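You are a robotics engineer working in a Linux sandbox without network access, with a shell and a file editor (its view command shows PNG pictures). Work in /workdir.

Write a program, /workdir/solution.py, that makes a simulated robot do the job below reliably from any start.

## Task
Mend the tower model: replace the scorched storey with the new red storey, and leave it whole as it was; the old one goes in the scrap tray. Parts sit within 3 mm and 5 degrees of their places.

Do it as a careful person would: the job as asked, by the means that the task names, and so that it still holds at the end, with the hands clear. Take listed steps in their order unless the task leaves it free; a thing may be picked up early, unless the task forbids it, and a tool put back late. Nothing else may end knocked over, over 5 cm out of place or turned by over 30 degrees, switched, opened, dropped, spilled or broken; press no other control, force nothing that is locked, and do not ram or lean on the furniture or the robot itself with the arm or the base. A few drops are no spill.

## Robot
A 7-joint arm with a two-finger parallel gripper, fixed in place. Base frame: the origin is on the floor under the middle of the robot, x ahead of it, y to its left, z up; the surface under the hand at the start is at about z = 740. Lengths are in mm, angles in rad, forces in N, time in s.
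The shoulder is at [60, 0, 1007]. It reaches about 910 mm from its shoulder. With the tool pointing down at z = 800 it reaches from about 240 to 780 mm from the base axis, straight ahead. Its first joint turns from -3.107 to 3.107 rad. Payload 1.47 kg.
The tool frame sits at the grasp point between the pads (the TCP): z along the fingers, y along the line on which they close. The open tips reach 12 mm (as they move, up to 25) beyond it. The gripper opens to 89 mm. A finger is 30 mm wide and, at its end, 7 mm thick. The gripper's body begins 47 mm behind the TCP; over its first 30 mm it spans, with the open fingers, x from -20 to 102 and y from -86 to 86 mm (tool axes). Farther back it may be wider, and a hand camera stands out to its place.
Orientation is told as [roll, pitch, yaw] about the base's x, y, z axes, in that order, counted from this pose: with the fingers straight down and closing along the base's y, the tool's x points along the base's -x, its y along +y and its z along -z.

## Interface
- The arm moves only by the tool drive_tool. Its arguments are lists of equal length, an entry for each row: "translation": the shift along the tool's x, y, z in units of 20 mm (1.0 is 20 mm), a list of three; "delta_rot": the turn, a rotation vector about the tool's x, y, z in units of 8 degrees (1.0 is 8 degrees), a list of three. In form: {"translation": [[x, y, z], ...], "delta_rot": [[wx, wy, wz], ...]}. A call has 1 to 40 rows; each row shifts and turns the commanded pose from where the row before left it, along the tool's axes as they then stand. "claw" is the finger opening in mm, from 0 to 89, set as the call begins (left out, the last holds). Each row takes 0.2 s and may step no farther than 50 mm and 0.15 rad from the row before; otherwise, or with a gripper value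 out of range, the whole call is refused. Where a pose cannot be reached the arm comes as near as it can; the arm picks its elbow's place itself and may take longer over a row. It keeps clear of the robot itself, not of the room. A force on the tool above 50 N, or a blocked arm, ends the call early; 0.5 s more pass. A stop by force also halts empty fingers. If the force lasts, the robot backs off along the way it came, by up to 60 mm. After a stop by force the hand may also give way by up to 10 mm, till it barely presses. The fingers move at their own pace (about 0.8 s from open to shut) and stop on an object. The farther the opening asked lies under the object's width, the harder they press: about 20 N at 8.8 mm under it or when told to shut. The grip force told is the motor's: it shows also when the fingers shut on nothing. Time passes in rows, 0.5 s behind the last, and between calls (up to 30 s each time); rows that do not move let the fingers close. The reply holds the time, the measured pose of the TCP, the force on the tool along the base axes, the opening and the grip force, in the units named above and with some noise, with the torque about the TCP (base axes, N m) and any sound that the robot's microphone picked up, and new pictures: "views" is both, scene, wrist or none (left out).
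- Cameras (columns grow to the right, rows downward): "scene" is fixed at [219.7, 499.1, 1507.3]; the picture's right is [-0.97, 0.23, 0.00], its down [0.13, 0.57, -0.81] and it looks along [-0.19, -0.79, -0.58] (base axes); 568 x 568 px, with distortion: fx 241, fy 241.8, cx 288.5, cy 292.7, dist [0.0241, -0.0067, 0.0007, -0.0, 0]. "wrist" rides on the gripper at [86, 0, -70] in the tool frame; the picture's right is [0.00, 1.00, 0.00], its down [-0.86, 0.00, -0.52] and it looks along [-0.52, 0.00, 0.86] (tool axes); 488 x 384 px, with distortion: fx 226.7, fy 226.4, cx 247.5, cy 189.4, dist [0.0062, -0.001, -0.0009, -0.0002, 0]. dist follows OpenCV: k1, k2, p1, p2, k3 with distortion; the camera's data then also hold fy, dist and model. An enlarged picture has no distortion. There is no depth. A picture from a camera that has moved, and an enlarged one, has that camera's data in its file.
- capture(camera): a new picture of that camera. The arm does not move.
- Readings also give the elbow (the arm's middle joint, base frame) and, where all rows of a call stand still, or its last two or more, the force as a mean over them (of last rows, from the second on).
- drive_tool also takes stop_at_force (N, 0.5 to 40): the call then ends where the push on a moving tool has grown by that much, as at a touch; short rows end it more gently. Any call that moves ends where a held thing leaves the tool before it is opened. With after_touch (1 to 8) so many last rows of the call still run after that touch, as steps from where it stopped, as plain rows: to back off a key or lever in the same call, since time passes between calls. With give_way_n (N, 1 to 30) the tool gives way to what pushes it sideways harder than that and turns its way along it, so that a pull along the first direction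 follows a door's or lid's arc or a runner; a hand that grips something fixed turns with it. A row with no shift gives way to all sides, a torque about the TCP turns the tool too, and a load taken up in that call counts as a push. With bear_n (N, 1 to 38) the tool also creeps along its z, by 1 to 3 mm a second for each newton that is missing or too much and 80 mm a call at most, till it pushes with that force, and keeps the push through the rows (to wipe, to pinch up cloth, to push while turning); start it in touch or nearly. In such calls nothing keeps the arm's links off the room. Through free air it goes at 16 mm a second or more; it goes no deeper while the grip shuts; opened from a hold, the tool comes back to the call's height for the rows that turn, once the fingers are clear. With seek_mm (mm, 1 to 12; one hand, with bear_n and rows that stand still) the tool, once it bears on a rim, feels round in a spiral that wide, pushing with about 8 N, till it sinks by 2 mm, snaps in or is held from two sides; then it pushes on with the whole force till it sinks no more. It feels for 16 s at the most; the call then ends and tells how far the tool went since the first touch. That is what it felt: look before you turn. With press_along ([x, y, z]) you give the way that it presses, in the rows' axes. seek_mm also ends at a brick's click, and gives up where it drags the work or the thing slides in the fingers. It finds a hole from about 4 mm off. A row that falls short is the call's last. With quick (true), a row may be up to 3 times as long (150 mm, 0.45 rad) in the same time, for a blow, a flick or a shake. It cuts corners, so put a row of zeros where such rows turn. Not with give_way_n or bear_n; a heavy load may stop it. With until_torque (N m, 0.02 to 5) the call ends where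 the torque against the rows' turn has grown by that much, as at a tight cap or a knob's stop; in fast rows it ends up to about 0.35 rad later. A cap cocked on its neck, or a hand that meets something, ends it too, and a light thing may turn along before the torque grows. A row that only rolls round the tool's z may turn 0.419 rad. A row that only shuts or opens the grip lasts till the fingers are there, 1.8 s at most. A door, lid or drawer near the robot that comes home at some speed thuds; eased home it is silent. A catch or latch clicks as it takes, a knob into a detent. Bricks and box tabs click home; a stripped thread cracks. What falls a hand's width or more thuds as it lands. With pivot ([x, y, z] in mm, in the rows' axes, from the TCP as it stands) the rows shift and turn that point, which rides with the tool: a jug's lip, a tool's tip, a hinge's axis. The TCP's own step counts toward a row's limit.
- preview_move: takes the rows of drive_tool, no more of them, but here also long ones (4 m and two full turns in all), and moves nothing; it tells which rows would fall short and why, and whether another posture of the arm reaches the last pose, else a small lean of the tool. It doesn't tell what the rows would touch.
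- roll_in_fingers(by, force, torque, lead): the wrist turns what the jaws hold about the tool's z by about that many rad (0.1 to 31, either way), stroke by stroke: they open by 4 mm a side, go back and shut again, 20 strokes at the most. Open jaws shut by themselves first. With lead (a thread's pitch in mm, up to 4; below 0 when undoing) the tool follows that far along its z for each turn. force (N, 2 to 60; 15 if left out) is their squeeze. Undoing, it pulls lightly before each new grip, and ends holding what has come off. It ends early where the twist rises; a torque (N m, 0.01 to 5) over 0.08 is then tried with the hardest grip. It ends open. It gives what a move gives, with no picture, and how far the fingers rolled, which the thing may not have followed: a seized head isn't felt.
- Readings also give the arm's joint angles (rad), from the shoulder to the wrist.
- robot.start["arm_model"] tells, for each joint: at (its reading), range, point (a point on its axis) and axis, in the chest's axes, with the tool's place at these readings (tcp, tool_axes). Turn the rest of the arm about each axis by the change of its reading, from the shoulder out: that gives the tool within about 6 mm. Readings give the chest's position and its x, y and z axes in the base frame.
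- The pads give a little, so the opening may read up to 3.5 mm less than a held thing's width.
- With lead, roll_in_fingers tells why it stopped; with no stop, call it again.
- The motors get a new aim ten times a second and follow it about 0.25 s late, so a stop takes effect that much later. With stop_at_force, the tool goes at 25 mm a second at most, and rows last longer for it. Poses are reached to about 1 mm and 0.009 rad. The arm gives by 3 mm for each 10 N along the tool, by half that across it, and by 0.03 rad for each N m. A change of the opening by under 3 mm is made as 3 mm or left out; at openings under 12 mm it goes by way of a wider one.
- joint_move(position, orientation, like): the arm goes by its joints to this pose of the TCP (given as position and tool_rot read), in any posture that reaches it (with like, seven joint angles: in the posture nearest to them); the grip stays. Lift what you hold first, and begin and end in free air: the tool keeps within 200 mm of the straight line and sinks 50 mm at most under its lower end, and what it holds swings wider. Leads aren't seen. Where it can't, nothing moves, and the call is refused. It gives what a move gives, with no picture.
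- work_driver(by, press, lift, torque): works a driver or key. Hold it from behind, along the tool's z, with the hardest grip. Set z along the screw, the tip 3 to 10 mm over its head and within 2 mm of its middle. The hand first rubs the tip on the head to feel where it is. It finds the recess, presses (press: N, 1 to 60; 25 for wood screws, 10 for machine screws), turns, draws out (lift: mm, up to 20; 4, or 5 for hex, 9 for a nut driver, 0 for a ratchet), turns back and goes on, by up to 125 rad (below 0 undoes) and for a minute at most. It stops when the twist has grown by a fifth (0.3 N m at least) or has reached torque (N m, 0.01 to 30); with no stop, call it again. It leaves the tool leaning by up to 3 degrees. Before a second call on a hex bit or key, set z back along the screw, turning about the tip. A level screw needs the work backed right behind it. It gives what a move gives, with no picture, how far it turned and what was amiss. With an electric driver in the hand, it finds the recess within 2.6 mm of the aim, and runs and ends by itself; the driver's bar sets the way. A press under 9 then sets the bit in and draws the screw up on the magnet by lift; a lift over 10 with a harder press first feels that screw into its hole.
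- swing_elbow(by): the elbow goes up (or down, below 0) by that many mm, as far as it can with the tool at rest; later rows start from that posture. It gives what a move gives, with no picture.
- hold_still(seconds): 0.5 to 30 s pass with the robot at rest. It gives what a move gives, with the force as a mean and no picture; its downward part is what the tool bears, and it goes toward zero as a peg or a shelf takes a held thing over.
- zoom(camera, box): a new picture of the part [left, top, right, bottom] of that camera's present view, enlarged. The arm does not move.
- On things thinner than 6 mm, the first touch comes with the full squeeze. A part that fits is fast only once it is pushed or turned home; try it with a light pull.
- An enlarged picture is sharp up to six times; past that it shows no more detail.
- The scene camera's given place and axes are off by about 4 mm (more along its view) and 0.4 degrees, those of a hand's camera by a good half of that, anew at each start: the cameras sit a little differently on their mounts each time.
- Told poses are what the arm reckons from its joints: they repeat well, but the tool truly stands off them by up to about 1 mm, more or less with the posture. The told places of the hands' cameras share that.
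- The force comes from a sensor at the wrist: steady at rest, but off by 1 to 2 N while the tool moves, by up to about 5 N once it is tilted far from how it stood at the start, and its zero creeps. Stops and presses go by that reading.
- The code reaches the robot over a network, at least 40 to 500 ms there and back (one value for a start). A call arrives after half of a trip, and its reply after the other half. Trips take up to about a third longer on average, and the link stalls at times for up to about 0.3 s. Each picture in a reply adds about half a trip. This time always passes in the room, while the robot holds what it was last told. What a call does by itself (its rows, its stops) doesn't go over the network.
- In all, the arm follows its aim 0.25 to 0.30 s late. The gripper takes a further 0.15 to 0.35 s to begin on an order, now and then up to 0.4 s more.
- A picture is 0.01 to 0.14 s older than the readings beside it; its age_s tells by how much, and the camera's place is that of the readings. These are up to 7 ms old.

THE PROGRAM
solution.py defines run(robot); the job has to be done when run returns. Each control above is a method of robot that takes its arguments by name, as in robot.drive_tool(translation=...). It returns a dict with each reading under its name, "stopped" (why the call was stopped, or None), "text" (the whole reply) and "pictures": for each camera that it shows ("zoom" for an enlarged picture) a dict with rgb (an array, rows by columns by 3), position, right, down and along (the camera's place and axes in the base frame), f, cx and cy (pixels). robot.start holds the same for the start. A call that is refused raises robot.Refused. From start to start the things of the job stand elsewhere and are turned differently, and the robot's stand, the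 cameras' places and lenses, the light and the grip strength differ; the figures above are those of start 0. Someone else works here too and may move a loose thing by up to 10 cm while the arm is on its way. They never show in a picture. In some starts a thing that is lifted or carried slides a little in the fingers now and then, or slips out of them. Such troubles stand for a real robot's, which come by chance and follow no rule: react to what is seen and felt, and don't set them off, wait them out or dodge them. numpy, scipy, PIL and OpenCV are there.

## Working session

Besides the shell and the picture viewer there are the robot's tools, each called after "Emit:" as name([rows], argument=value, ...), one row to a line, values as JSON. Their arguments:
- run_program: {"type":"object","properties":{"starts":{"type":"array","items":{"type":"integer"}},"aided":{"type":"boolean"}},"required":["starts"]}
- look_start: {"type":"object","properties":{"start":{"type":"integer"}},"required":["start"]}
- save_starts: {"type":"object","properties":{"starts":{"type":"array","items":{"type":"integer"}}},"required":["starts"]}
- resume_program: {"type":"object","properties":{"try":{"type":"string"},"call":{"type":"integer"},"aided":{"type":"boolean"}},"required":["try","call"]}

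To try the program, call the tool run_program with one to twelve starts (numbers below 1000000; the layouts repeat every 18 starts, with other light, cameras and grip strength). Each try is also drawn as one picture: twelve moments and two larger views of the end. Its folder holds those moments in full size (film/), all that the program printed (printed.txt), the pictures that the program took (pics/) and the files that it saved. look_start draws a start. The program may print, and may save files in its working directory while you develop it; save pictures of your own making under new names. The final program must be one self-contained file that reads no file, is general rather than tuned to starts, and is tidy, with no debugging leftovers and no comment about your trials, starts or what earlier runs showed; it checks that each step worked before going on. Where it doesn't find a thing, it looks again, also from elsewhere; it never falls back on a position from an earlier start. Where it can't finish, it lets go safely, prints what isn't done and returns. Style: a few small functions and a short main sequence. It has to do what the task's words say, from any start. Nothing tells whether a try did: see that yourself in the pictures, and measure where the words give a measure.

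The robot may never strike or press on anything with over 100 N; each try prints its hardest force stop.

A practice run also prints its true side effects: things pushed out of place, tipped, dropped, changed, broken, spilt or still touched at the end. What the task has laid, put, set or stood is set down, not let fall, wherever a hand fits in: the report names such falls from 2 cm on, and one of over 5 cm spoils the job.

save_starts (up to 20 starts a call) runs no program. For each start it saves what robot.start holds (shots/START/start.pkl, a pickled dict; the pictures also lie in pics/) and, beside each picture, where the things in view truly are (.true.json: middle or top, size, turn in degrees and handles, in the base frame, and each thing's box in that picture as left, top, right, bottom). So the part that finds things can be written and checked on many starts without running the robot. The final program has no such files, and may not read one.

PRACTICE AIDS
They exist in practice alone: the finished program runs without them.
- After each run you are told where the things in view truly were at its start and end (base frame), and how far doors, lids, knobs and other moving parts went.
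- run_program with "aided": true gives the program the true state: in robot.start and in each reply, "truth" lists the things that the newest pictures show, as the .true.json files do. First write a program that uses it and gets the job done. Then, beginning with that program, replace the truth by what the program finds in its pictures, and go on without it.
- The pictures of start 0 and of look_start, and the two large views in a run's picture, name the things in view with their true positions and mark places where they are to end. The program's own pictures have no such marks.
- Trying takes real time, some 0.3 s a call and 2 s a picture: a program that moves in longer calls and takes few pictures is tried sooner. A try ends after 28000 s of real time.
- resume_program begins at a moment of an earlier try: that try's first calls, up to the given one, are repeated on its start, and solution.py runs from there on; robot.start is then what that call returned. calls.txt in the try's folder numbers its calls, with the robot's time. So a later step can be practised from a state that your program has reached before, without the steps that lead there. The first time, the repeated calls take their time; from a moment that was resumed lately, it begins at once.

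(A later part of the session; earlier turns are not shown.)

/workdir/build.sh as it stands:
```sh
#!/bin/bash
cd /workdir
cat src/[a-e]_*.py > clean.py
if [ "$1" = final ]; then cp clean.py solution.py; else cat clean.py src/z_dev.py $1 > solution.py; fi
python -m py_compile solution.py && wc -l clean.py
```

```bash
cd /workdir && ./build.sh final && wc -l solution.py && sed -n 1,420p solution.py
```

```text
1173 clean.py
1173 solution.py
"""Mends the tower model: takes it down to the scorched storey, puts that in the scrap tray,
sets the red storey in its place and builds the rest up again.

Things are modelled as sets of eight-cornered blocks. They are found by colour in the wrist
camera's pictures and measured by fitting their edges to those pictures.
Poses are 4 x 4 matrices, lengths are in mm and angles in rad.
"""
import itertools
from collections import namedtuple
from contextlib import suppress
from functools import cache

import cv2
import numpy as np
from numpy.linalg import inv, norm
from scipy.spatial.transform import Rotation

TABLE_Z = 740.0
SHOULDER = np.array([60.0, 0.0, 1007.0])
STOREY, BOARD, TRAY_FLOOR = 31.0, 16.0, 4.0          # heights
PEGS = ((0.0, -24.0), (12.5, 24.0))
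PEG_PLAY = np.array([0.6, 0.6, 0, 0, 0, 0.008])      # shifts and turns that the pegs allow for
HOVER, LIFT = 60.0, 50.0                             # stand-off of the empty hand, of a held part


class Mishap(Exception):
    """A step went wrong, but may be tried again."""


class Stuck(Exception):
    """The job cannot be finished."""


# ---------------------------------------------------------------- geometry

FACES = np.array([[0, 2, 3, 1], [4, 5, 7, 6], [0, 1, 5, 4], [2, 6, 7, 3], [0, 4, 6, 2], [1, 3, 7, 5]])


def unit(vectors):
    return vectors / (norm(vectors, axis=-1, keepdims=True) + 1e-12)


def dot(a, b):
    return (a * b).sum(-1)


def pose(shift=(0, 0, 0), turn=(0, 0, 0)):
    frame = np.eye(4)
    frame[:3, :3], frame[:3, 3] = Rotation.from_rotvec(turn).as_matrix(), shift
    return frame


def moved(frame, points):
    return points @ frame[:3, :3].T + frame[:3, 3]


def raised(frame, height):
    return pose((0, 0, height)) @ frame


def heading(frame):
    return np.arctan2(frame[1, 0], frame[0, 0])


def turn_of(frame):
    return Rotation.from_matrix(frame[:3, :3]).as_rotvec()


def step(a, b):
    """Shift and turn that lead from pose a to pose b, in a's axes."""
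    change = inv(a) @ b
    return np.r_[change[:3, 3], turn_of(change)]


def near(a, b, distance, degrees):
    change = step(a, b)
    return norm(change[:3]) < distance and norm(change[3:]) < np.radians(degrees)


def block(x, y, z, top_x=None, top_y=None):
    """Corners of a block with these spans; its top may have spans of its own."""
    ends = ((x, y, z[0]), (top_x or x, top_y or y, z[1]))
    return np.array([(a, b, c) for xs, ys, c in ends for b in ys for a in xs], float)


def box(middle, size):
    return block(*[(m - s / 2, m + s / 2) for m, s in zip(middle, size)])


def planes(blocks):
    """Outward normals and offsets of the blocks' faces."""
    quads = blocks[:, FACES]
    normals = unit(np.cross(quads[:, :, 2] - quads[:, :, 0], quads[:, :, 3] - quads[:, :, 1]))
    return normals, dot(normals, quads[:, :, 0])


def clearance(these, those, enough=30.0):
    """Least gap between two sets of blocks, below 0 where they overlap."""
    apart = np.maximum(these.min(1)[:, None] - those.max(1), those.min(1) - these.max(1)[:, None])
    i, j = np.nonzero(apart.max(2) < enough)
    gaps = [apart.max(2)[i, j]]
    for a, b in ((these[i], those[j]), (those[j], these[i])):
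        normals, offsets = planes(a)
        gaps.append(((normals @ b.transpose(0, 2, 1)).min(2) - offsets).max(1))
    return np.max(gaps, 0).min(initial=enough)


def hidden(points, eye, blocks):
    """For each point and each block, whether the block stands between the point and the eye."""
    normals, offsets = planes(blocks)
    rate = np.tensordot(points - eye, normals, (1, 2))
    crossing = (offsets - normals @ eye) / np.where(rate == 0, 1e-9, rate)
    enter = np.where(rate < 0, crossing, 0).max(2)
    leave = np.where(rate >= 0, crossing, 1).min(2)
    return np.maximum(enter, 0) < np.minimum(leave, 1)


# ---------------------------------------------------------------- models

class Thing:
    """A rigid thing of painted blocks, the first being its body. Its frame has the origin in
    the middle of its underside, x across it and y from its front to its back."""

    def __init__(self, name, pieces):
        self.name, self.pieces, self.paint = name, pieces, pieces[0][1]
        self.pose, self.missing, self.fallen = None, True, False
        self.solids, self.paints = columns(p for p in pieces if np.ptp(p[0], axis=0).min() > 1)
        self.corners = np.concatenate([b for b, paint in pieces if paint == self.paint])
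        self.size = np.ptp(self.corners, axis=0)
        self.middle = self.corners.min(0) + self.size / 2
        self.edges, self.marks = columns(edge_samples(pieces)), columns(mark_samples(pieces))

    def blocks(self):
        return moved(self.pose, self.solids)

    def centre(self):
        return moved(self.pose, self.middle)

    def seat(self):
        """The pose of a part that sits on this one."""
        return pose(self.pose[:3, 3] + (0, 0, self.size[2]), (0, 0, heading(self.pose)))


def columns(rows):
    return [np.array(column) for column in zip(*rows)]


def faces(corners, least_area):
    """Corners and normals of a block's larger faces."""
    for quad in corners[FACES]:
        area = np.cross(quad[2] - quad[0], quad[3] - quad[1]) / 2
        if norm(area) >= least_area:
            yield quad, unit(area)


def edge_samples(pieces):
    """Points along the rims of the faces: place, inward direction, normal and paint."""
    for corners, paint in pieces:
        for quad, normal in faces(corners, 70):
            for a, b in zip(quad, np.roll(quad, -1, 0)):
                count = int(norm(b - a) / 5)
                for i in range(count):
                    yield a + (b - a) * (i + 0.5) / count, unit(np.cross(normal, b - a)), normal, paint


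def mark_samples(pieces):
    """Middles of the faces of pegs, holes, windows and the like: place, normal, paint."""
    for corners, paint in pieces:
        for quad, normal in faces(corners, 20):
            if paint != pieces[0][1]:
                yield quad.mean(0), normal, paint


def holes():
    return [(box((x, y, 0), (6, 6, 0.2)), 'hole') for x, y in PEGS]


def patches(paint, height, on_sides, on_front, on_back):
    """Upright patches on a storey's walls, given by their places along each wall."""
    sides = [box((x, y, 17), (0.2, 8.4, height)) for x in (-27, 27) for y in on_sides]
    ends = [box((x, y, 17), (8.4, 0.2, height)) for y, row in ((-40, on_front), (40, on_back)) for x in row]
    return [(patch, paint) for patch in sides + ends]


def storey(paint, balcony=False, sooty=False):
    pieces = [(block((-27, 27), (-40, 40), (0, STOREY)), paint)] + holes()
    pieces += [(box((x, y, STOREY + 4), (6, 6, 8)), 'wood') for x, y in PEGS]
    if balcony:
        pieces.append((block((-21, 21), (-50, -40), (1.5, 10.5)), 'white'))
    if sooty:
        return pieces + patches('soot', 4, (-9, 9, 12), (-8, 8), (-3, 0, 3))
    return pieces + patches('glass', 12.2, (-24, 0, 24), (-16.2, 0, 16.2), (-12.15, 12.15))


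def roof():
    return [(block((-27, 27), (-44, 44), (0, 10)), 'slate'),
            (block((-27, 27), (-44, 44), (10, 40), top_y=(-0.1, 0.1)), 'slate'),
            (block((6, 18), (-22, -12), (26, 44)), 'red')] + holes()


def board():
    return [(block((-85, 85), (-53, 75), (0, BOARD)), 'green'),
            (block((-85, 85), (-75, -53), (0, BOARD)), 'grey')]


def tray():
    walls = [block((64, 67), (-62, 62), (0, 28)), block((-67, 67), (59, 62), (0, 28))]
    walls += [moved(pose(turn=(0, 0, np.pi)), wall) for wall in walls]
    return [(b, 'slate') for b in [block((-67, 67), (-62, 62), (0, TRAY_FLOOR))] + walls]


def hand_blocks(opening):
    """The hand in the tool frame: palm and fingers first, then what the camera cannot see."""
    half = opening / 2
    tip = np.interp(opening, (0, 30, 54, 70, 89), (25.5, 25.2, 22.5, 18.8, 12.3))
    finger = np.array([
        block((-15, 15), (half, half + 11), (tip - 38, tip), top_y=(half, half + 7)),
        block((-17, 17), (half / 2, half + 45), (-75, tip - 36), top_y=(half, half + 18))])
    return np.array([*finger, *moved(pose(turn=(0, 0, np.pi)), finger),
                     block((-27, 27), (-55, 55), (-150, -47)),
                     block((20, 106), (-20, 20), (-125, -50)),
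                     block((-85, -20), (-30, 30), (-190, -110)),
                     block((-60, 60), (-58, 58), (-320, -78))])


# ---------------------------------------------------------------- vision

# Colours of upper faces relative to the table's: log red/green, log blue/green, their tolerance,
# and the least and most lightness. Side faces also catch the light that the table throws back.
PAINTS = {
    'red': (0.50, 0.06, 0.22, -1.8, 0.7),
    'blue': (-0.50, 0.53, 0.19, -1.8, 0.8),
    'yellow': (-0.05, -0.50, 0.24, -1.6, 0.8),
    'cream': (-0.18, 0.13, 0.09, -1.1, 1.1),
    'white': (-0.21, 0.25, 0.09, -0.9, 1.3),
    'paper': (-0.21, 0.25, 0.12, -0.3, 1.5),
    'grey': (-0.26, 0.31, 0.15, -1.3, 0.6),
    'slate': (-0.23, 0.30, 0.15, -4.0, -0.1),
    'green': (-0.38, -0.05, 0.19, -1.4, 0.6),
    'wood': (0.0, 0.03, 0.12, -1.2, 1.0),
    'glass': (-0.22, 0.22, 0.40, -4.0, -0.55),
    'hole': (-0.15, 0.20, 0.50, -4.0, -0.65),
    'soot': (-0.05, 0.22, 0.25, -4.0, -0.65),
}
TABLE_GLOW = np.array([0.06, -0.10])
LOOSE = (10, 10, 10, 0.2, 0.2, 0.2)                  # spreads of a pose: three shifts, three turns
UPRIGHT = (20, 20, 0.05, 0.001, 0.001, 0.2)
CAMERA_SPREAD = (2.5, 2.5, 2.5, 0.004, 0.004, 0.004)


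def tint(rgb):
    """Log red/green, log blue/green and lightness."""
    red, green, blue = np.moveaxis(np.log(rgb + 4), -1, 0)
    return np.stack([red - green, blue - green, (red + green + blue) / 3], -1)


def ramp(value):
    return np.clip(0.5 + value, 0, 1)


def camera_pose(picture):
    frame = pose(picture['position'])
    axes = np.transpose([picture['right'], picture['down'], picture['along']])
    frame[:3, :3] = Rotation.from_matrix(axes).as_matrix()
    return frame


class Eye:
    """The wrist camera, with the correction to its told place and the table's colour."""

    def __init__(self, robot, arm):
        self.robot, self.arm = robot, arm
        self.lens = robot.start['pictures']['wrist']
        self.mount = inv(arm.pose) @ camera_pose(self.lens)
        self.correction = np.eye(4)
        rgb = self.lens['rgb']
        self.table = np.median(tint(rgb[:len(rgb) // 2].astype(float)), axis=(0, 1))

    def centre_on(self, part):
        """A held part sits midway between the fingers: takes what it seems to be off for the camera's error."""
        hand = self.arm.pose
        off = np.clip(moved(inv(hand), part.centre())[1], -1, 1)
        self.correction = pose(-off * self.mount[1, :3]) @ self.correction
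        part.pose = pose(-off * hand[:3, 1]) @ part.pose

    def look(self, point=None, radius=70.0):
        """An enlarged view of what lies round the point, or else the whole view."""
        size = np.array(self.lens['rgb'].shape[1::-1])
        corner, span = np.zeros(2), size
        if point is not None:
            local = moved(inv(self.arm.pose @ self.mount), point)
            scale = self.lens['f'] / max(local[2], 1)
            span = size * np.clip(2 * radius * scale / size[1], 1 / 6, 1)
            middle = local[:2] * scale + (self.lens['cx'], self.lens['cy'])
            corner = np.clip(middle - span / 2, 0, size - span)
        reply = self.robot.zoom(camera='wrist', box=[int(v) for v in (*corner, *(corner + span))])
        return View(self, reply['pictures']['zoom'])


class View:
    """One picture, with the places of the camera and the hand when it was taken."""

    def __init__(self, eye, picture):
        self.eye, self.told = eye, camera_pose(picture)
        self.f, self.centre = picture['f'], np.array([picture['cx'], picture['cy']])
        self.rgb = cv2.GaussianBlur(picture['rgb'].astype(np.float32), (0, 0), 0.8)
        self.hand = self.told @ inv(eye.mount)
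        self.fingers = moved(self.hand, hand_blocks(eye.arm.opening)[:5])

    def camera(self):
        return self.told @ self.eye.correction

    def pixels(self, points):
        local = moved(inv(self.camera()), points)
        return self.f * local[..., :2] / np.maximum(local[..., 2:], 1e-3) + self.centre

    def rays(self, pixels):
        return unit(np.c_[(pixels - self.centre) / self.f, np.ones(len(pixels))]) @ self.camera()[:3, :3].T

    def colours(self, points):
        """The picture's colours at a table of points."""
        pixels = self.pixels(points).astype(np.float32)
        return cv2.remap(self.rgb, pixels, None, cv2.INTER_LINEAR, borderMode=cv2.BORDER_REPLICATE)

    def shows(self, points, blocks):
        """Whether each point is in the picture and not behind a finger or a block."""
        pixels = self.pixels(points)
        inside = ((pixels > 4) & (pixels < np.array(self.rgb.shape[1::-1]) - 5)).all(1)
        return inside & ~hidden(points, self.camera()[:3, 3], np.concatenate([self.fingers, blocks])).any(1)

    def likeness(self, rgb, paints, rise=0.6):
        """How well colours fit a paint, from 0 to 1, on a face whose normal has this rise.
        Paints and rises may also be given one for each row of colours."""
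        model = np.array([PAINTS[p] for p in np.atleast_1d(paints)])[:, None]
        seen = tint(rgb) - self.eye.table
        hue = model[..., :2] + TABLE_GLOW * (1 - np.reshape(rise, (-1, 1, 1)))
        gloom = 0.3 * np.clip(-0.8 - seen[..., 2], 0, 1)
        slack = model[..., 2] + gloom - norm(seen[..., :2] - hue, axis=-1)
        light = np.minimum(seen[..., 2] - model[..., 3], model[..., 4] - seen[..., 2])
        return ramp(slack / 0.06) * ramp(light / 0.3)


def visible(thing, view, others, points, normals):
    """Whether the view shows these points of the thing's surface, and not just edge on."""
    facing = dot(normals, unit(moved(inv(thing.pose), view.camera()[:3, 3]) - points)) > 0.15
    facing[facing] = view.shows(moved(thing.pose, (points + 0.5 * normals)[facing]),
                                np.concatenate([thing.blocks(), others]))
    return facing


Scan = namedtuple('Scan', 'points across outline offsets steps inside outside grain')


def scan_edges(thing, view, others, reach):
    """Scans the picture across the thing's visible edges, up to reach on either side. Gives each
    scan's point and direction in the thing's frame, whether it crosses an outline, the offsets and
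    strengths of the steps in colour along it, and how well the paint fits before and behind them."""
    shown = visible(thing, view, others, thing.edges[0] + 0.7 * thing.edges[1], thing.edges[2])
    if shown.sum() < 12:
        raise Mishap(f'the {thing.name} is out of sight')
    points, inward, normals, paints = (column[shown] for column in thing.edges)
    eye = moved(inv(thing.pose), view.camera()[:3, 3])
    across = unit(np.cross(np.cross(normals, inward), eye - points))
    across *= -np.sign(dot(across, inward))[:, None]
    beyond = hidden(3 * (points + 1.5 * across) - 2 * eye, eye, thing.solids)
    outline = ~(beyond & (paints[:, None] == thing.paints)).any(1)
    grain = norm(eye - points, axis=1).mean() / view.f
    along = np.arange(-int(reach / grain) - 6, int(reach / grain) + 7) * grain
    rgb = view.colours(moved(thing.pose, points[:, None] + along[:, None] * across[:, None]))
    slope = norm(rgb[:, 2:] - rgb[:, :-2], axis=2) / (rgb[:, 1:-1].mean(2) + 20)
    before, here, after = slope[:, 1:-3], slope[:, 2:-2], slope[:, 3:-1]
    peak = (here > before) & (here >= after)
    offsets = along[3:-3] + peak * grain * (after - before) / (4 * here - 2 * before - 2 * after + 1e-6)
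    like = view.likeness(rgb, paints, normals @ thing.pose[2, :3])
    steps = peak * here ** 2 / (here ** 2 + 0.01)
    return Scan(points, across, outline, offsets, steps, like[:, :-6], like[:, 6:], grain)


def solve(scans, prior, so_far, reach):
    """The change of the unknowns that lays the edges on the steps in colour."""
    change = np.zeros(len(prior))
    for blur in np.geomspace(reach / 2, 0.3, 10):
        matrix, vector = np.diag(prior), -prior * so_far
        for rows, offsets, strengths, grain in scans:
            spread = max(blur, grain)
            votes = strengths * np.exp(-0.5 * ((offsets - (rows @ change)[:, None]) / spread) ** 2)
            weights = 1 / (votes.sum(1) + 0.1) / (2 * spread) ** 2
            matrix = matrix + rows.T @ (rows * (weights * votes.sum(1))[:, None])
            vector = vector + rows.T @ (weights * dot(votes, offsets))
        change = np.linalg.solve(matrix, vector)
    return change


def fit(thing, views, others, reach, spread=LOOSE, camera_spread=(1e-4,) * 6):
    """Refines the thing's pose, and the camera's correction if that is given some spread."""
    eye, first = views[0].eye, thing.pose
    prior = 1 / np.r_[spread, camera_spread] ** 2
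    correction = eye.correction
    for span in (reach, reach / 2, 2, 2):
        scans = []
        for view in views:
            scan, to_camera = scan_edges(thing, view, others, span), inv(view.camera()) @ thing.pose
            seen = scan.across @ to_camera[:3, :3].T
            rows = np.c_[scan.across, np.cross(scan.points, scan.across),
                         -seen, -np.cross(moved(to_camera, scan.points), seen)]
            strengths = scan.steps * (0.1 + 0.9 * scan.inside) * (1 - 0.7 * scan.outline[:, None] * scan.outside)
            scans.append((rows, scan.offsets, strengths, scan.grain))
        change = solve(scans, prior, np.r_[step(first, thing.pose), step(correction, eye.correction)], span)
        thing.pose = thing.pose @ pose(change[:3], change[3:6])
        if len(views) > 1:
            eye.correction = eye.correction @ pose(change[6:9], change[9:])


def rate_marks(thing, view, others):
    """For each kind of mark in sight, how much likelier its colour is there than the body's.
    Pegs are told by differing from what is on both sides of them, and holes by being darker."""
    if not thing.marks:
        return []
    points, normals, paints = thing.marks
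    cross = [(0, 0, 0), (7, 0, 0), (-7, 0, 0), (0, 7, 0), (0, -7, 0)]
```

```bash
cd /workdir && sed -n 420,800p solution.py
```

```text
    cross = [(0, 0, 0), (7, 0, 0), (-7, 0, 0), (0, 7, 0), (0, -7, 0)]
    rgb = view.colours(moved(thing.pose, points[:, None] + cross))
    rise, change = normals @ thing.pose[2, :3], tint(rgb[:, 1:]) - tint(rgb[:, :1])
    agree = (view.likeness(rgb, paints, rise) - view.likeness(rgb, thing.paint, rise))[:, 0]
    contrast = np.where(paints[:, None] == 'hole', change[..., 2], norm(change, axis=2))
    contrast = contrast.reshape(-1, 2, 2).min(2).max(1)
    agree = np.where(np.isin(paints, ('hole', 'wood')), np.clip(5 * contrast - 0.5, -0.5, 1), agree)
    shown = visible(thing, view, others, points, normals)
    kinds = [agree[shown & (paints == paint)] for paint in set(paints[shown])]
    return [kind.sum() / (len(kind) + 1) for kind in kinds]


def rate(thing, view, others):
    """Whether the picture bears out the thing's outlines, paint and marks, and a score for that."""
    scan = scan_edges(thing, view, others, 2)
    close = abs(scan.offsets) < thing.size.max() / 120 + scan.grain
    found = (scan.steps * close * (1 - 0.6 * scan.outside)).max(1)[scan.outline] > 0.35
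    edges = found.sum() / max(len(found), thing.size[:2].sum() / 4)
    paint = scan.inside[:, :scan.inside.shape[1] // 2 + 1].max(1).mean()
    marks = sorted(rate_marks(thing, view, others)) or [0]
    return edges > 0.75 and paint > 0.6 and marks[len(marks) // 4] > -0.35, edges + (paint + sum(marks)) / 2


def looks_gone(thing, view, others):
    """Whether the thing's place is in sight and much of it shows another colour."""
    rims = thing.edges[0][thing.edges[3] == thing.paint]
    points = moved(thing.pose, 0.75 * rims + 0.25 * thing.middle)
    shown, rgb = view.shows(points, others), view.colours(points[None])
    like = np.maximum(view.likeness(rgb, thing.paint), view.likeness(rgb, 'hole'))[0]
    return shown.mean() > 0.4 and like[shown].mean() < 0.6


def blobs(view, paint, covers, least):
    """Convex outlines of the largest uncovered patches of this paint that are so many pixels wide
    at least, and of the first two together in case that something cuts across them."""
    mask = (view.likeness(view.rgb, paint) > 0.5).astype(np.uint8)
    for cover in (*view.fingers, *covers):
        cv2.fillConvexPoly(mask, cv2.convexHull(view.pixels(cover).clip(-1e4, 1e4).astype(np.int32)), 0)
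    mask = cv2.morphologyEx(mask, cv2.MORPH_OPEN, np.ones((least, least), np.uint8))
    contours = cv2.findContours(mask, cv2.RETR_EXTERNAL, cv2.CHAIN_APPROX_SIMPLE)[0]
    patches = sorted(contours, key=cv2.contourArea, reverse=True)[:6]
    if len(patches) > 1:
        patches.append(np.concatenate(patches[:2]))
    return [cv2.convexHull(patch)[:, 0] for patch in patches]


def match_outline(thing, view, outline, turns, count):
    """Those of the turns, made up to poses, in which the thing's outline fits a patch best."""
    rays = view.rays(outline)
    axis = unit(rays.mean(0))
    frame = Rotation.align_vectors([axis], [(0, 0, 1)])[0].as_matrix()
    angles = np.arange(24) * np.pi / 12
    ways = np.array([np.cos(angles), np.sin(angles)])
    target = ((rays @ frame[:, :2] / (rays @ axis)[:, None]) @ ways).max(0)
    corners = (thing.corners - thing.middle) @ turns.as_matrix().transpose(0, 2, 1) @ frame
    places = np.tile((0.0, 0.0, 300.0), (len(turns), 1))
    for _ in range(4):
        local = corners + places[:, None]
        extent = (local[..., :2] / local[..., 2:] @ ways).max(1)
        places[:, :2] += (target - extent) @ ways.T / 12 * places[:, 2:]
        places *= extent.mean(1, keepdims=True) / target.mean()
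    best = []
    for i in np.argsort(abs(extent - target).mean(1))[:40 * count]:
        guess = pose(view.camera()[:3, 3] + frame @ places[i], turns[i].as_rotvec()) @ pose(-thing.middle)
        if not any((abs(np.diag(inv(other) @ guess)) > 0.97).all() for other in best):
            best.append(guess)
    return best[:count]


def flipped(thing, frame, axis):
    return frame @ pose(thing.middle, np.pi * np.eye(3)[axis]) @ pose(-thing.middle)


def best_fit(thing, view, others, guesses, reach, spread):
    """Fits each guess and keeps the best, in doubt the first; tells whether the picture bears it out."""
    results = [(False, -9.0, thing.pose)]
    for rank, (thing.pose, span) in enumerate([(guess, reach) for guess in guesses] + [(guesses[0], 3)]):
        with suppress(Mishap):
            fit(thing, [view], others, span, spread)
            convincing, score = rate(thing, view, others)
            results.append((convincing, score + 0.05 * (rank % len(guesses) == 0), thing.pose))
    convincing, _, thing.pose = max(results, key=lambda result: result[1])
    return convincing


def recognise(thing, view, others, outline, upright):
    """Gives the thing the pose that explains a patch best; tells whether that is convincing."""
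    level = Rotation.from_euler('z', np.arange(0, 360, 5)[:, None], degrees=True)
    if upright:
        eye = view.camera()[:3, 3]
        guesses = match_outline(thing, view, outline, level, 3)
        for guess in guesses:
            ray = moved(guess, thing.middle) - eye
            guess[:3, 3] += ray * (TABLE_Z - guess[2, 3]) / ray[2]
    else:
        lying = Rotation.concatenate([level * side for side in Rotation.create_group('O')])
        guesses = match_outline(thing, view, outline, lying, 4)
        guesses += match_outline(thing, view, outline, Rotation.random(6000, random_state=0), 8)
    spread, axes = (UPRIGHT, (2,)) if upright else (LOOSE, (0, 1, 2))
    guesses += [flipped(thing, guess, 2) for guess in guesses]
    best_fit(thing, view, others, guesses, thing.size.max() / 8, spread)
    twins = [thing.pose] + [flipped(thing, thing.pose, axis) for axis in axes]
    convincing = best_fit(thing, view, others, twins, 4, spread)
    return convincing and (upright or view.shows(moved(thing.pose, thing.corners), others[:0]).mean() > 0.5)


# ---------------------------------------------------------------- arm

DOWN = np.array([0.0, 0.0, -1.0])
NEAR_ENOUGH = (0.8, 0.8, 1.2, 0.009, 0.009, 0.009)   # the arm moves in steps of 1 mm and 0.009 rad


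def bearing(point):
    return np.arctan2(point[1] - SHOULDER[1], point[0] - SHOULDER[0])


def around(angle, distance, height):
    """The point at this bearing and distance from the shoulder."""
    return np.r_[SHOULDER[:2] + distance * np.array([np.cos(angle), np.sin(angle)]), height]


def hand_pose(posture):
    """The tool's pose for a posture: position, lean (turns about x and y) and twist.
    At no twist the camera is on the side away from the shoulder."""
    upright = pose(turn=(0, 0, bearing(posture) + posture[5])) @ pose(turn=(np.pi, 0, 0))
    return pose(posture[:3], (*posture[3:5], 0)) @ upright


def posture_of(hand, about=0.0):
    """The reverse of hand_pose, with the twist within half a turn of about."""
    lean = unit(np.cross(DOWN, hand[:3, 2])) * np.arccos(np.clip(-hand[2, 2], -1, 1))
    twist = heading(pose(turn=-lean) @ hand) - bearing(hand[:3, 3])
    return np.r_[hand[:3, 3], lean[:2], (twist - about + np.pi) % (2 * np.pi) + about - np.pi]


def aimed(point, distance, twist=0.0, outward=0.0, leftward=0.0):
    """The tool pointing at the point from a distance, leaning from the vertical as told."""
    lean = Rotation.from_euler('z', bearing(point)).apply((leftward, -outward, 0))
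    return backed(hand_pose(np.r_[point, lean[:2], twist]), distance)


def backed(hand, distance=HOVER):
    return hand @ pose((0, 0, -distance))


def within_reach(hand, margin=0.0):
    """A quick estimate, to spare asking the arm about hopeless poses."""
    flange = backed(hand, 247)[:3, 3] - SHOULDER
    aside = norm(np.cross(flange, hand[:3, 2])) - 76
    return np.hypot(aside, flange @ hand[:3, 2]) < 650 - margin and abs(posture_of(hand)[5]) < 2.8


class Arm:
    """Moves the tool along straight lines from its measured pose, and keeps track of what it holds."""

    def __init__(self, robot):
        self.robot, self.held, self.width, self.pose = robot, None, None, None
        self.read(robot.start)

    def read(self, reply):
        turn = Rotation.from_euler('xyz', reply['tool_rot']) * Rotation.from_euler('y', np.pi)
        before, self.pose = self.pose, pose(reply['position'], turn.as_rotvec())
        self.opening, self.joints = reply['opening'], reply['joint angles']
        self.force = np.array(reply['wrist_force'])
        part = self.held
        if part:
            part.pose = self.pose @ inv(before) @ part.pose
            if 'left the tool' in (reply['stopped'] or '') or self.opening < self.width - 8:
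                self.held, part.missing, part.fallen = None, True, True
                raise Mishap(f'the {part.name} slipped out of the fingers')

    def way(self, stops, pace, turn=0.13):
        """Poses from the present one through the stops, at most a pace and a turn apart."""
        postures = [posture_of(stop, -0.1 * self.joints[6]) for stop in (self.pose, *stops)]
        poses = [self.pose]
        for a, b in zip(postures, postures[1:]):
            swing = abs(bearing(b) - bearing(a) + b[5] - a[5]) + norm(b[3:5] - a[3:5])
            count = 1 + int(max(norm(b[:3] - a[:3]) / pace, swing / turn))
            poses += [hand_pose(a + (b - a) * (i + 1) / count) for i in range(count)]
        return poses

    @staticmethod
    def rows(poses):
        steps = np.array([step(a, b) for a, b in zip(poses, poses[1:])])
        return dict(translation=(steps[:, :3] / 20).tolist(), delta_rot=(steps[:, 3:] / np.radians(8)).tolist())

    def reaches(self, stops):
        return all(map(within_reach, stops[-1:])) and 'would fall short' not in self.robot.preview_move(
            **self.rows(self.way(stops, 120, 0.5)[:41]))

    def move(self, goal, pace=35.0, **options):
        """Moves to the goal; tells whether a touch ended the move."""
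        poses = self.way([goal], pace, 0.11)
        for i in range(0, len(poses) - 1, 40):
            reply = self.robot.drive_tool(**self.rows(poses[i:i + 41]), **options)
            self.read(reply)
            if reply['stopped'] and 'stop_at_force' not in options:
                raise Mishap(reply['stopped'])
            if reply['stopped']:
                return True
        if not near(self.pose, goal, 15, 6):
            raise Mishap('the arm fell short')
        return False

    def home_in(self, goal):
        """Moves gently to the goal, and again along each axis that is still off; tells whether the way was free."""
        force = self.force
        for share in (1, 0.8, 0.8, 0.8):
            place = self.pose[:3, 3]
            error = np.r_[goal[:3, 3] - place, self.pose[:3, :3] @ step(self.pose, goal)[3:]]
            error *= share * (abs(error) > NEAR_ENOUGH)
            if not error.any():
                break
            aim = pose(place + error[:3], error[3:]) @ pose(-place) @ self.pose
            if self.move(aim, 5, stop_at_force=6) or norm(self.force - force) > 3.5:
                return False
        return True

    def wound_up(self):
        return max(abs(self.joints[2]), abs(self.joints[4])) > 1.5

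    def unwind(self):
        """Gets the joints back to their usual posture, by way of one that is stretched out high over the table."""
        angle = bearing(self.pose[:3, 3])
        for distance, height, lean, bends in ((660, 1255, 1.24, (0, 1.9, 0)), (433, 1158, 0.34, (-0.4, 2.0, 1.2))):
            hand = aimed(around(angle, distance, height), 0, 0, lean)
            turn = Rotation.from_matrix(hand[:3, :3]) * Rotation.from_euler('y', -np.pi)
            with suppress(self.robot.Refused):
                self.read(self.robot.joint_move(
                    position=hand[:3, 3].tolist(), orientation=turn.as_euler('xyz').tolist(),
                    like=[angle, bends[0], 0, bends[1], 0, bends[2], 0]))

    def lower(self, depth, pace):
        self.move(raised(self.pose, -depth), pace, stop_at_force=5)

    def grip(self, opening):
        self.read(self.robot.drive_tool(translation=[[0, 0, 0]], delta_rot=[[0, 0, 0]], claw=float(opening)))


# ---------------------------------------------------------------- the table and what is due

def resting(part, place, yaw, turn=(0, 0, 0)):
    """The part's pose when it is turned so and touches the table with its middle over the place."""
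    frame = pose(place, (0, 0, yaw)) @ pose(turn=turn) @ pose(-part.middle)
    return raised(frame, place[2] - moved(frame, part.solids)[..., 2].min())


def apart(a, b):
    return norm((a - b)[:2])


def distance_to_line(point, a, b):
    return apart(point, a + np.clip(dot(point - a, b - a) / (dot(b - a, b - a) + 1e-9), 0, 1) * (b - a))


class Room:
    """What is known of the table: the things, and where something else stands on it."""

    def __init__(self):
        self.board, self.tray = Thing('baseboard', board()), Thing('scrap tray', tray())
        self.old, self.new = Thing('scorched storey', storey('red', sooty=True)), Thing('red storey', storey('red'))
        ground = Thing('grey storey', storey('grey'))
        upper = [Thing('cream storey', storey('cream', balcony=True)), Thing('yellow storey', storey('yellow')),
                 Thing('blue storey', storey('blue', balcony=True)), Thing('white storey', storey('white')),
                 Thing('roof', roof())]
        self.before, self.after = [ground, self.old, *upper], [ground, self.new, *upper]
        self.parts = [self.old, *self.after]
        self.clutter = np.empty((0, 8, 3))
        self.blocked = []                            # poses that the hand could not get to

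    def levels(self):
        """The things of the tower as it is found, each with its height over the table."""
        return [(self.board, 0.0)] + [(part, BOARD + STOREY * i) for i, part in enumerate(self.before)]

    def place_tower(self, frame):
        for thing, height in self.levels():
            thing.pose, thing.missing = raised(frame, height), False

    def things(self, but=None):
        return [t for t in (self.board, self.tray, *self.parts) if t.pose is not None and t is not but]

    def blocks(self, but=None):
        return np.concatenate([np.empty((0, 8, 3))] + [thing.blocks() for thing in self.things(but)])

    def obstacles(self, but=None):
        table = block((-2000, 2000), (-2000, 2000), (0, self.place()[2]))
        return np.concatenate([self.blocks(but), self.clutter, [table]])

    def place(self, x=0.0, y=0.0):
        """A point on the table, given in the baseboard's frame."""
        return moved(self.board.pose, np.array([x, y, 0]))

    def on_board(self, thing):
        return apart(thing.centre(), self.place()) < 75

    def free_places(self, part, room):
        """Places before and beside the tower with so much room round them, the handiest first."""
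        tower, others = self.place(), [t.centre() for t in self.things(part) if not self.on_board(t)]
        blocks, yaw = np.concatenate([self.blocks(part), self.clutter]), heading(self.board.pose)

        def is_free(place):
            plot = moved(pose(place, (0, 0, yaw)), box((0, 0, 20), (54, 90, 40)))
            return apart(place, tower) > 170 and clearance(plot[None], blocks, room) >= room

        def cost(place):
            gaps = [min(distance_to_line(o, tower, place), distance_to_line(place, tower, o)) for o in others]
            return apart(place, tower) + 70 * sum(gap < 75 for gap in gaps)

        grid = [self.place(x, y) for x in range(-330, 331, 15) for y in range(-270, 1, 15)]
        return sorted(filter(is_free, grid), key=cost)

    def parking(self, part, room=45):
        return [resting(part, place, heading(self.board.pose)) for place in self.free_places(part, room)[:120:6]]

    def detours(self, part):
        """Sets of poses on the free table from which the part is easier to take: upright, on an end,
        tipped so far that it settles upright, and as it lies; first with its top towards the robot."""
        places = self.free_places(part, 90)[:60:20] + self.free_places(part, 40)[:1]
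        yaws = heading(self.board.pose) + np.radians([0, 45, -45, 90, -90, 135, -135, 180])
        yield [resting(part, place, yaw) for place in places for yaw in yaws[:5]]
        if part.pose[2, 2] < 0.7:
            angle = 1.0 if part.name == 'roof' else np.pi / 2
            on_end = [(-angle, 0, 0)] if 'white' in part.paints[1:] else [(-angle, 0, 0), (angle, 0, 0)]
            for turns in (on_end, [(0, 0.8, 0), (0, -0.8, 0)], [turn_of(part.pose)]):
                poses = [resting(part, place, yaw, turn) for place in places for yaw in yaws for turn in turns]
                poses = [frame for frame in poses if not near(frame, part.pose, 100, 40)]
                yield [frame for frame in poses if dot(frame[:3, 2], SHOULDER - frame[:3, 3]) > 0]
                yield poses

    def seat_on(self, support):
        """The pose for a part on the support, as near to the tower's axis as the pegs allow."""
        change = np.clip(step(support.seat(), self.after[0].seat()), -PEG_PLAY, PEG_PLAY)
        return support.seat() @ pose(change[:3], change[3:])

    def built(self):
        """The baseboard and the parts that sit on it as they should in the end."""
        built = [self.board]
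        for part in self.after:
            if part.missing or part.fallen or not near(part.pose, built[-1].seat(), 5, 3.5):
                break
            built.append(part)
        return built

    def scrapped(self):
        if self.tray.missing or self.old.missing or self.old.fallen:
            return False
        return (abs(moved(inv(self.tray.pose), self.old.centre()) - (0, 0, 19.5)) < (40, 40, 5)).all()

    def undone(self):
        jobs = [f'set the {part.name} on the tower' for part in self.after[len(self.built()) - 1:]]
        return jobs if self.scrapped() else ['put the scorched storey in the tray'] + jobs

    def tasks(self):
        """The part to move next, then those that may be in its way: each with the poses that it
        may be brought to and the thing that is to bear it, if that is not the table."""
        built = self.built()
        wanted = self.after[len(built) - 1:len(built)] if self.scrapped() else [self.old]
        astray = [part for part in self.parts if part not in built and (part.fallen or self.on_board(part))]
        part = max(astray or wanted, key=lambda other: other.centre()[2])
        if part is self.old:
            yield part, [self.tray.pose @ pose((0, 0, TRAY_FLOOR), (0, 0, yaw))
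                         for yaw in np.radians(np.arange(0, 360, 30))], self.tray
        elif [part] == wanted and len(astray) <= 1:
            yield part, [built[-1].seat()], built[-1]
        else:
            yield part, self.parking(part), None
        for other in sorted(self.parts, key=lambda other: apart(other.centre(), part.centre())):
            above = [p for p in self.parts if apart(p.centre(), other.centre()) < 45
                     and p.centre()[2] > other.centre()[2]]
            if other is not part and apart(other.centre(), part.centre()) < 130 and not above:
                yield other, self.parking(other, 80), None


# ---------------------------------------------------------------- grasps and ways

GRIP_SHIFTS = sorted(itertools.product((0, 6, -6, 12, -12, 19, -19), (12, 16, 20, 24)),
                     key=lambda shift: abs(shift[0]) + shift[1])

Plan = namedtuple('Plan', 'grasp width opening goal')
```

```bash
cd /workdir && sed -n 800,1175p solution.py; awk 'length>116' clean.py
```

```text
def grasps(part):
    """Ways to turn the tool on a part, in the part's frame, with the width between the fingers."""
    for axis, sign, angle in itertools.product((0, 2, 1), (1, -1), np.radians(np.arange(0, 360, 10))):
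        if part.size[axis] < 85:
            across, first = sign * np.eye(3)[axis], np.eye(3)[axis - 1]
            grasp = pose(part.middle)
            grasp[:3, :3] = np.transpose([np.cross(across, first), across, first])
            yield grasp @ pose(turn=(0, angle, 0)), part.size[axis]


def effort(hand):
    """How awkward a pose of the tool is; infinite if it is out of the question."""
    if hand[2, 2] > -0.3 or not all(within_reach(backed(hand, back), 10) for back in (12, HOVER + 12)):
        return np.inf
    posture = posture_of(hand)
    return norm(posture[3:5]) + 0.025 * posture[5] ** 2


def squared_up(part, hand):
    """The part's pose once the fingers have shut on it: midway between them and flat against them."""
    local = inv(hand) @ part.pose
    across = local[:3, np.argmax(abs(local[1, :3]))]
    middle = moved(local, part.middle)
    return hand @ pose(middle * (1, 0, 1), np.cross(across, (0, np.sign(across[1]), 0))) @ pose(-middle) @ local


def choose(room, arm, part, goals, leeway):
    """The least awkward grasp that takes the part to one of the goals, with so much leeway round the hand."""
    obstacles = room.obstacles(part)
    ways = [Plan(turned, width, min(width + 6 + 2.5 * leeway, 89.0), None)
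            for turned, width in grasps(part) if effort(part.pose @ turned) < np.inf]

    @cache
    def bulk(width, opening):
        blocks = np.concatenate([hand_blocks(width), hand_blocks(opening)])
        return blocks + np.sign(blocks - blocks.mean(1, keepdims=True)) * (leeway, leeway, 0)

    def fits(plan, frame):
        hand, blocks = frame @ plan.grasp, bulk(plan.width, plan.opening)
        gaps = (clearance(moved(backed(hand, back), blocks), obstacles, 3) for back in (0, HOVER / 2, HOVER))
        return all(gap >= 3 for gap in gaps) and not any(near(hand, other, 10, 15) for other in room.blocked)

    @cache
    def holds(index):
        way, blocks = ways[index], hand_blocks(ways[index].width + 4)
        shifted = [way._replace(grasp=way.grasp @ pose((shift, 0, -back))) for shift, back in GRIP_SHIFTS]
        return [plan for plan in shifted
                if clearance(moved(plan.grasp, blocks), part.solids) > 1.5 and fits(plan, part.pose)]

    def cost(way, goal):
        return effort(part.pose @ way.grasp) + effort(goal @ way.grasp) + 0.3 * (way.width != part.size[0])

    options = sorted((cost(way, goal) + 0.01 * rank, index, rank)
                     for index, way in enumerate(ways) for rank, goal in enumerate(goals))
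    plans = (next((plan._replace(goal=goals[rank]) for plan in holds(index) if fits(plan, goals[rank])), None)
             for total, index, rank in options if total < np.inf)
    for plan in itertools.islice(filter(None, plans), 40):
        take, leave = part.pose @ plan.grasp, plan.goal @ plan.grasp
        if arm.reaches([backed(take), take, raised(take, LIFT), raised(leave, LIFT), leave, backed(leave)]):
            return plan
    return None


def route(arm, goal, blocks, obstacles):
    """Stops on a short way to the goal on which the blocks that ride with the tool stay clear."""
    start, end = arm.pose[:3, 3], goal[:3, 3]
    margin = min(15, *(clearance(moved(hand, blocks), obstacles) - 2 for hand in (arm.pose, goal)))
    options = [[goal]]
    for height in (start[2], end[2], *np.arange(min(start[2], end[2]) + 30, 1130, 30)):
        up, over = raised(arm.pose, height - start[2]), raised(goal, height - end[2])
        inward = (posture_of(up) + posture_of(over)) / 2
        inward[:3] = around(bearing(inward), 370, height)
        via = hand_pose(inward)
        options += [[up, over, goal], [up, via, over, goal], [via, over, goal], [up, via, goal], [via, goal]]

    def length(stops):
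        return norm(np.diff([start] + [stop[:3, 3] for stop in stops], axis=0), axis=1).sum()

    for stops in sorted(options, key=length):
        stops = [b for a, b in zip([arm.pose] + stops, stops) if not near(a, b, 0.1, 0.1)] or [goal]
        if (all(clearance(moved(hand, blocks), obstacles, 15) >= margin for hand in arm.way(stops, 12))
                and arm.reaches(stops)):
            return stops
    return None


# ---------------------------------------------------------------- looking

class Scout:
    """Moves the hand about the table, and finds and measures what is on it."""

    def __init__(self, robot):
        self.arm, self.room = Arm(robot), Room()
        self.eye = Eye(robot, self.arm)

    def travel(self, goal, opening=None):
        """Goes round what is on the table to the goal; tells whether there is a way."""
        blocks = hand_blocks(self.arm.opening)
        if opening:
            blocks = np.concatenate([blocks, hand_blocks(opening)])
        if self.arm.held:
            blocks = np.concatenate([blocks, moved(inv(self.arm.pose), self.arm.held.blocks())])
        stops = within_reach(goal) and route(self.arm, goal, blocks, self.room.obstacles(self.arm.held))
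        for stop in stops or []:
            self.arm.move(stop, **({'claw': float(opening)} if opening else {}))
        return bool(stops)

    def measure(self, thing, guesses=(), spread=LOOSE):
        """Looks for the thing where it should be and corrects its pose; tells whether it is there."""
        expected, spread = thing.pose, spread if thing in self.room.parts else UPRIGHT
        view = self.eye.look(thing.centre(), 0.75 * thing.size.max())
        thing.missing = not best_fit(thing, view, self.room.blocks(thing), [expected, *guesses], 10, spread)
        if thing.missing:
            thing.pose = expected
        return not thing.missing

    def has_room(self, thing, view):
        """Whether the thing can be where it seems. What it has knocked away from there goes missing."""
        blocks = thing.blocks()
        crossed = [other for other in self.room.things(thing)
                   if not other.missing and clearance(blocks, other.blocks()) < -12]
        if (blocks[..., 2].min() < TABLE_Z - 12 or clearance(blocks, self.room.clutter) < -12
                or any(self.room.on_board(o) and not looks_gone(o, view, self.room.clutter) for o in crossed)):
            return False
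        for other in crossed:
            other.missing = True
        return True

    def spot(self, thing):
        """Tries the patches of the thing's colour that can be seen from here."""
        wide, last, others = self.eye.look(), thing.pose, self.room.blocks(thing)
        lookalikes = [b for other in self.room.things(thing) for b in other.blocks()
                      if other.paint == thing.paint and not other.missing]
        camera = wide.camera()[:3, 3]
        for patch in blobs(wide, thing.paint, lookalikes, 5):
            rays = wide.rays(patch)
            ray = unit(rays.min(0) + rays.max(0))
            distance = (TABLE_Z + 15 - camera[2]) / min(ray[2], -0.05)
            radius = norm(rays - ray, axis=1).max() * distance
            if not 0.3 < radius / thing.size.max() < 2 or distance > 900:
                continue
            point = camera + distance * ray
            view = self.eye.look(point, max(1.3 * radius, 0.8 * thing.size.max()))
            outlines = [o for o in blobs(view, thing.paint, lookalikes, 7)
                        if cv2.pointPolygonTest(o, view.pixels(point).tolist(), False) > 0]
            if (outlines and recognise(thing, view, others, outlines[0], thing not in self.room.parts)
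                    and self.has_room(thing, wide)):
                thing.missing = False
                return True
        thing.pose = last
        return False

    def lookouts(self, first=None):
        """Poses of the hand from which the table can be seen, beginning with this point of it."""
        points = [self.room.place(x, y) for x, y in ((40, 0), (280, 30), (-220, -20), (0, -200))]
        hands = []
        for twist, point in itertools.product((0, 1.4, -1.4), ([] if first is None else [first]) + points):
            hands += list(filter(within_reach, [aimed(point, 380, twist, 0.55), aimed(point, 450, twist, 0.7)]))[:1]
        return hands

    def rise(self):
        return any(self.travel(hand, 89) for hand in self.lookouts())

    def search(self, thing, skip=0):
        """Looks for the thing from here and then from elsewhere, skipping so many of these places at first."""
        hands = [self.arm.pose] + self.lookouts(None if thing.pose is None else np.r_[thing.centre()[:2], TABLE_Z])
        for hand in hands[skip:] + hands[:skip]:
            if hand is self.arm.pose or self.travel(hand, 89):
                if self.spot(thing) or (thing.pose is not None and self.measure(thing)):
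                    return
        raise Stuck(f'the {thing.name} was not found')

    def review(self, but):
        """Makes sure that the loose things round the hand still lie where they were seen."""
        view = self.eye.look()
        for thing in self.room.things(but):
            expected, close = thing.pose, apart(thing.centre(), self.arm.pose[:3, 3]) < 230
            if close and not self.room.on_board(thing) and looks_gone(thing, view, self.room.blocks(thing)):
                if not self.measure(thing) or not near(thing.pose, expected, 8, 8):
                    raise Mishap(f'the {thing.name} is not where it was seen')

    def survey(self, tower):
        """Measures the tower and the camera's true place from several sides; tells whether the views agree."""
        views, room = [], self.room
        for sight in ((0, 0.3, 0), (1.5, 0.55, 0.4), (-1.5, 0.55, -0.4), (0, 0.75, 0)):
            room.place_tower(tower.pose)
            middle = room.place() + (0, 0, 125)
            if self.travel(aimed(middle, 290, *sight), 89):
                views.append(self.eye.look(middle, 150))
                if len(views) == 1:
                    fit(tower, views, room.clutter, 40, UPRIGHT)
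                fit(tower, views, room.clutter, 10, (9, 9, 2, 0.003, 0.003, 0.1), CAMERA_SPREAD)
        room.place_tower(tower.pose)
        return sum(rate(tower, view, room.clutter)[0] for view in views) >= max(2, len(views) - 1)

    def find_tower(self):
        """Looks for the tower from here and then from high over the table, and surveys it."""
        pieces = [(b + (0, 0, z), paint) for thing, z in self.room.levels() for b, paint in thing.pieces]
        tower = Thing('tower', pieces)
        turns = bearing(self.arm.pose[:3, 3]) + np.array([0, -0.5, 0.5, -1, 1, -1.5, 1.5])
        for hand in [None] + [aimed(around(turn, 550, TABLE_Z), 480, 0, 0.55) for turn in turns]:
            with suppress(Mishap):
                if hand is not None:
                    self.arm.move(hand)
                if self.spot(tower) and self.survey(tower):
                    return
            self.room, self.eye.correction = Room(), np.eye(4)
        raise Stuck('the tower was not found')

    def note_clutter(self):
        """Marks what stands white on the table, such as the leaflet, as a heap to keep clear of."""
        view = self.eye.look()
        grid = np.array([[self.room.place(x, y) for x in range(-450, 451, 10)] for y in range(-300, 451, 10)])
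        shown = view.shows(grid.reshape(-1, 3), self.room.blocks()).reshape(grid.shape[:2])
        white = (shown & (view.likeness(view.colours(grid), 'paper') > 0.3)).astype(np.uint8)
        white = cv2.morphologyEx(white, cv2.MORPH_OPEN, np.ones((3, 3), np.uint8))
        white = cv2.morphologyEx(white, cv2.MORPH_CLOSE, np.ones((15, 15), np.uint8))
        heights = np.minimum(40 * cv2.distanceTransform(white, cv2.DIST_L2, 3), 280)
        self.room.clutter = np.array([
            point + block((-10, 10), (-10, 10), (0, height))
            for point, height in zip(grid[::2, ::2].reshape(-1, 3), heights[::2, ::2].ravel()) if height > 0
        ]).reshape(-1, 8, 3)


# ---------------------------------------------------------------- handling

class Worker(Scout):
    """Carries and stacks the parts, and checks each step."""

    def confirm(self, part, expected):
        twins = [flipped(part, part.pose, axis) for axis in range(3)]
        if not self.measure(part, twins) or not near(part.pose, expected, 5, 4):
            raise Mishap(f'the {part.name} is not where it should be')

    def take(self, part, plan, wary):
        """Closes in on the part, looking at it on the way, and lifts it."""
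        seen = part.pose
        if not self.travel(backed(seen @ plan.grasp), plan.opening):
            raise Mishap(f'there is no clear way to the {part.name}')
        if wary:
            self.review(part)
        for distance in (45, 0, 0):
            self.confirm(part, seen)
            if not self.arm.home_in(backed(part.pose @ plan.grasp, distance)):
                self.room.blocked.append(part.pose @ plan.grasp)
                raise Mishap(f'the hand touched something on its way to the {part.name}')
        self.arm.grip(0)
        if abs(self.arm.opening - plan.width) < 5:
            self.arm.held, self.arm.width, part.pose = part, plan.width, squared_up(part, self.arm.pose)
            if not self.arm.move(raised(self.arm.pose, LIFT), 5, stop_at_force=10):
                return
            self.arm.lower(LIFT, 2)
        self.let_go(part)
        raise Mishap(f'the {part.name} did not come with the hand')

    def hold_over(self, goal, offset, exact):
        """Sees how the part sits in the fingers and brings it to this offset from the goal."""
        part, hand = self.arm.held, self.arm.pose
        slid = [hand @ pose((0, 0, sink), (0, angle, 0)) @ inv(hand) @ part.pose
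                for sink, angle in ((9, 0), (3, 0.2), (3, -0.2), (3, 0.4), (3, -0.4))]
        gripped = abs(hand[:3, 1] @ part.pose[:3, :3]) > 0.7
        spread = np.r_[np.where(gripped, 1, 10), np.where(gripped, 0.2, 0.015)]
        if self.measure(part, slid, spread):
            self.eye.centre_on(part)
        elif exact:
            raise Mishap(f'the {part.name} is not seen in the fingers')
        if not self.arm.home_in(pose(offset) @ goal @ inv(part.pose) @ self.arm.pose):
            self.room.blocked.append(goal @ inv(part.pose) @ self.arm.pose)
            raise Mishap(f'something is in the way of the {part.name}')

    def put(self, part, plan, support, wary):
        """Sets the held part down at the goal and lets go of it once it is borne there."""
        if not self.travel(raised(plan.goal, LIFT) @ plan.grasp):
            raise Mishap(f'there is no clear way for the {part.name}')
        if wary:
            self.review(part)
        on_pegs = support in self.room.parts
        self.hold_over(plan.goal, (0, 0, 20), on_pegs)
        for x, y in ((0, 0), (0, 0), (1.5, 0), (-1.5, 0), (0, 1.5), (0, -1.5)):
            self.hold_over(plan.goal, (x, y, 12), on_pegs)
            self.arm.lower(22, 1.5)
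            if part.pose[2, 3] - plan.goal[2, 3] < 5:
                part.fallen = False
                self.let_go(part)
                self.measure(part)
                return
            self.arm.move(raised(self.arm.pose, 8), 4)
        if support:
            support.missing = True
        raise Mishap(f'the {part.name} does not go down')

    def let_go(self, part):
        """Opens the fingers and backs off. The part counts as missing till it is seen again."""
        self.arm.held, part.missing = None, True
        self.arm.grip(min(self.arm.opening + 11, 89))
        self.arm.move(backed(self.arm.pose), 12)

    def next_move(self):
        """The move that is due, or else one that makes it possible: part, plan and support."""
        for part, goals, support in self.room.tasks():
            for poses in itertools.chain([goals], self.room.detours(part)):
                plan = choose(self.room, self.arm, part, poses, 5) or choose(self.room, self.arm, part, poses, 2)
                if plan:
                    return part, plan, support if poses is goals else None
        part = next(self.room.tasks())[0]
        part.missing = True
        raise Mishap(f'there is no grasp on the {part.name}')

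    def carry(self, wary):
        """Makes the next move. A storey that is to bear the part is measured first."""
        part, plan, support = self.next_move()
        if support in self.room.parts:
            self.travel(backed(plan.goal @ plan.grasp, 20), plan.opening)
            self.confirm(support, support.pose)
            plan = plan._replace(goal=self.room.seat_on(support))
        self.take(part, plan, wary)
        self.put(part, plan, support, wary)

    def set_aside(self):
        """Sets the held part down on the free table, turned as it is."""
        part = self.arm.held
        grasp, turn = inv(part.pose) @ self.arm.pose, turn_of(part.pose)
        with suppress(Mishap):
            self.arm.move(raised(self.arm.pose, 15), 5, stop_at_force=10)
            for place in self.room.free_places(part, 50)[:120:6]:
                if self.travel(raised(resting(part, place, 0, turn), LIFT) @ grasp):
                    break
        if self.arm.held:
            self.arm.lower(part.blocks()[..., 2].min() - TABLE_Z + 20, 2.5)
            self.let_go(part)

    def recover(self):
        """Gets the hand empty and clear after a mishap."""
        with suppress(Mishap):
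            if self.arm.held:
                self.set_aside()
            else:
                self.arm.move(backed(self.arm.pose, 50), 5, stop_at_force=15)

    def mend(self):
        """Moves one part after another until all is in place, whatever befalls them on the way."""
        moves = failures = 0
        while self.room.undone():
            try:
                if (self.arm.wound_up() or failures > 2) and self.rise():
                    self.arm.unwind()
                for thing in (self.room.tray, *self.room.parts) * 2:
                    if thing.missing:
                        self.search(thing, max(failures - 2, 0))
                if self.room.undone():
                    self.carry(wary=not failures)
                moves, failures = moves + 1, 0
            except Mishap as mishap:
                print(f'{mishap}; trying again')
                self.recover()
                moves, failures = moves + 1, failures + 1
            if (failures > 8 or moves > 40) and self.room.undone():
                raise Stuck('too many attempts went wrong')


def run(robot):
    worker = Worker(robot)
    try:
        worker.find_tower()
        worker.note_clutter()
        worker.mend()
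        print('The tower is mended.')
    except (Stuck, Mishap, robot.Refused) as trouble:
        print(f'Stopped: {trouble}. Not done: {"; ".join(worker.room.undone())}.')
        worker.recover()
    if worker.room.board.pose is not None:
        with suppress(Mishap):
            worker.rise()
```

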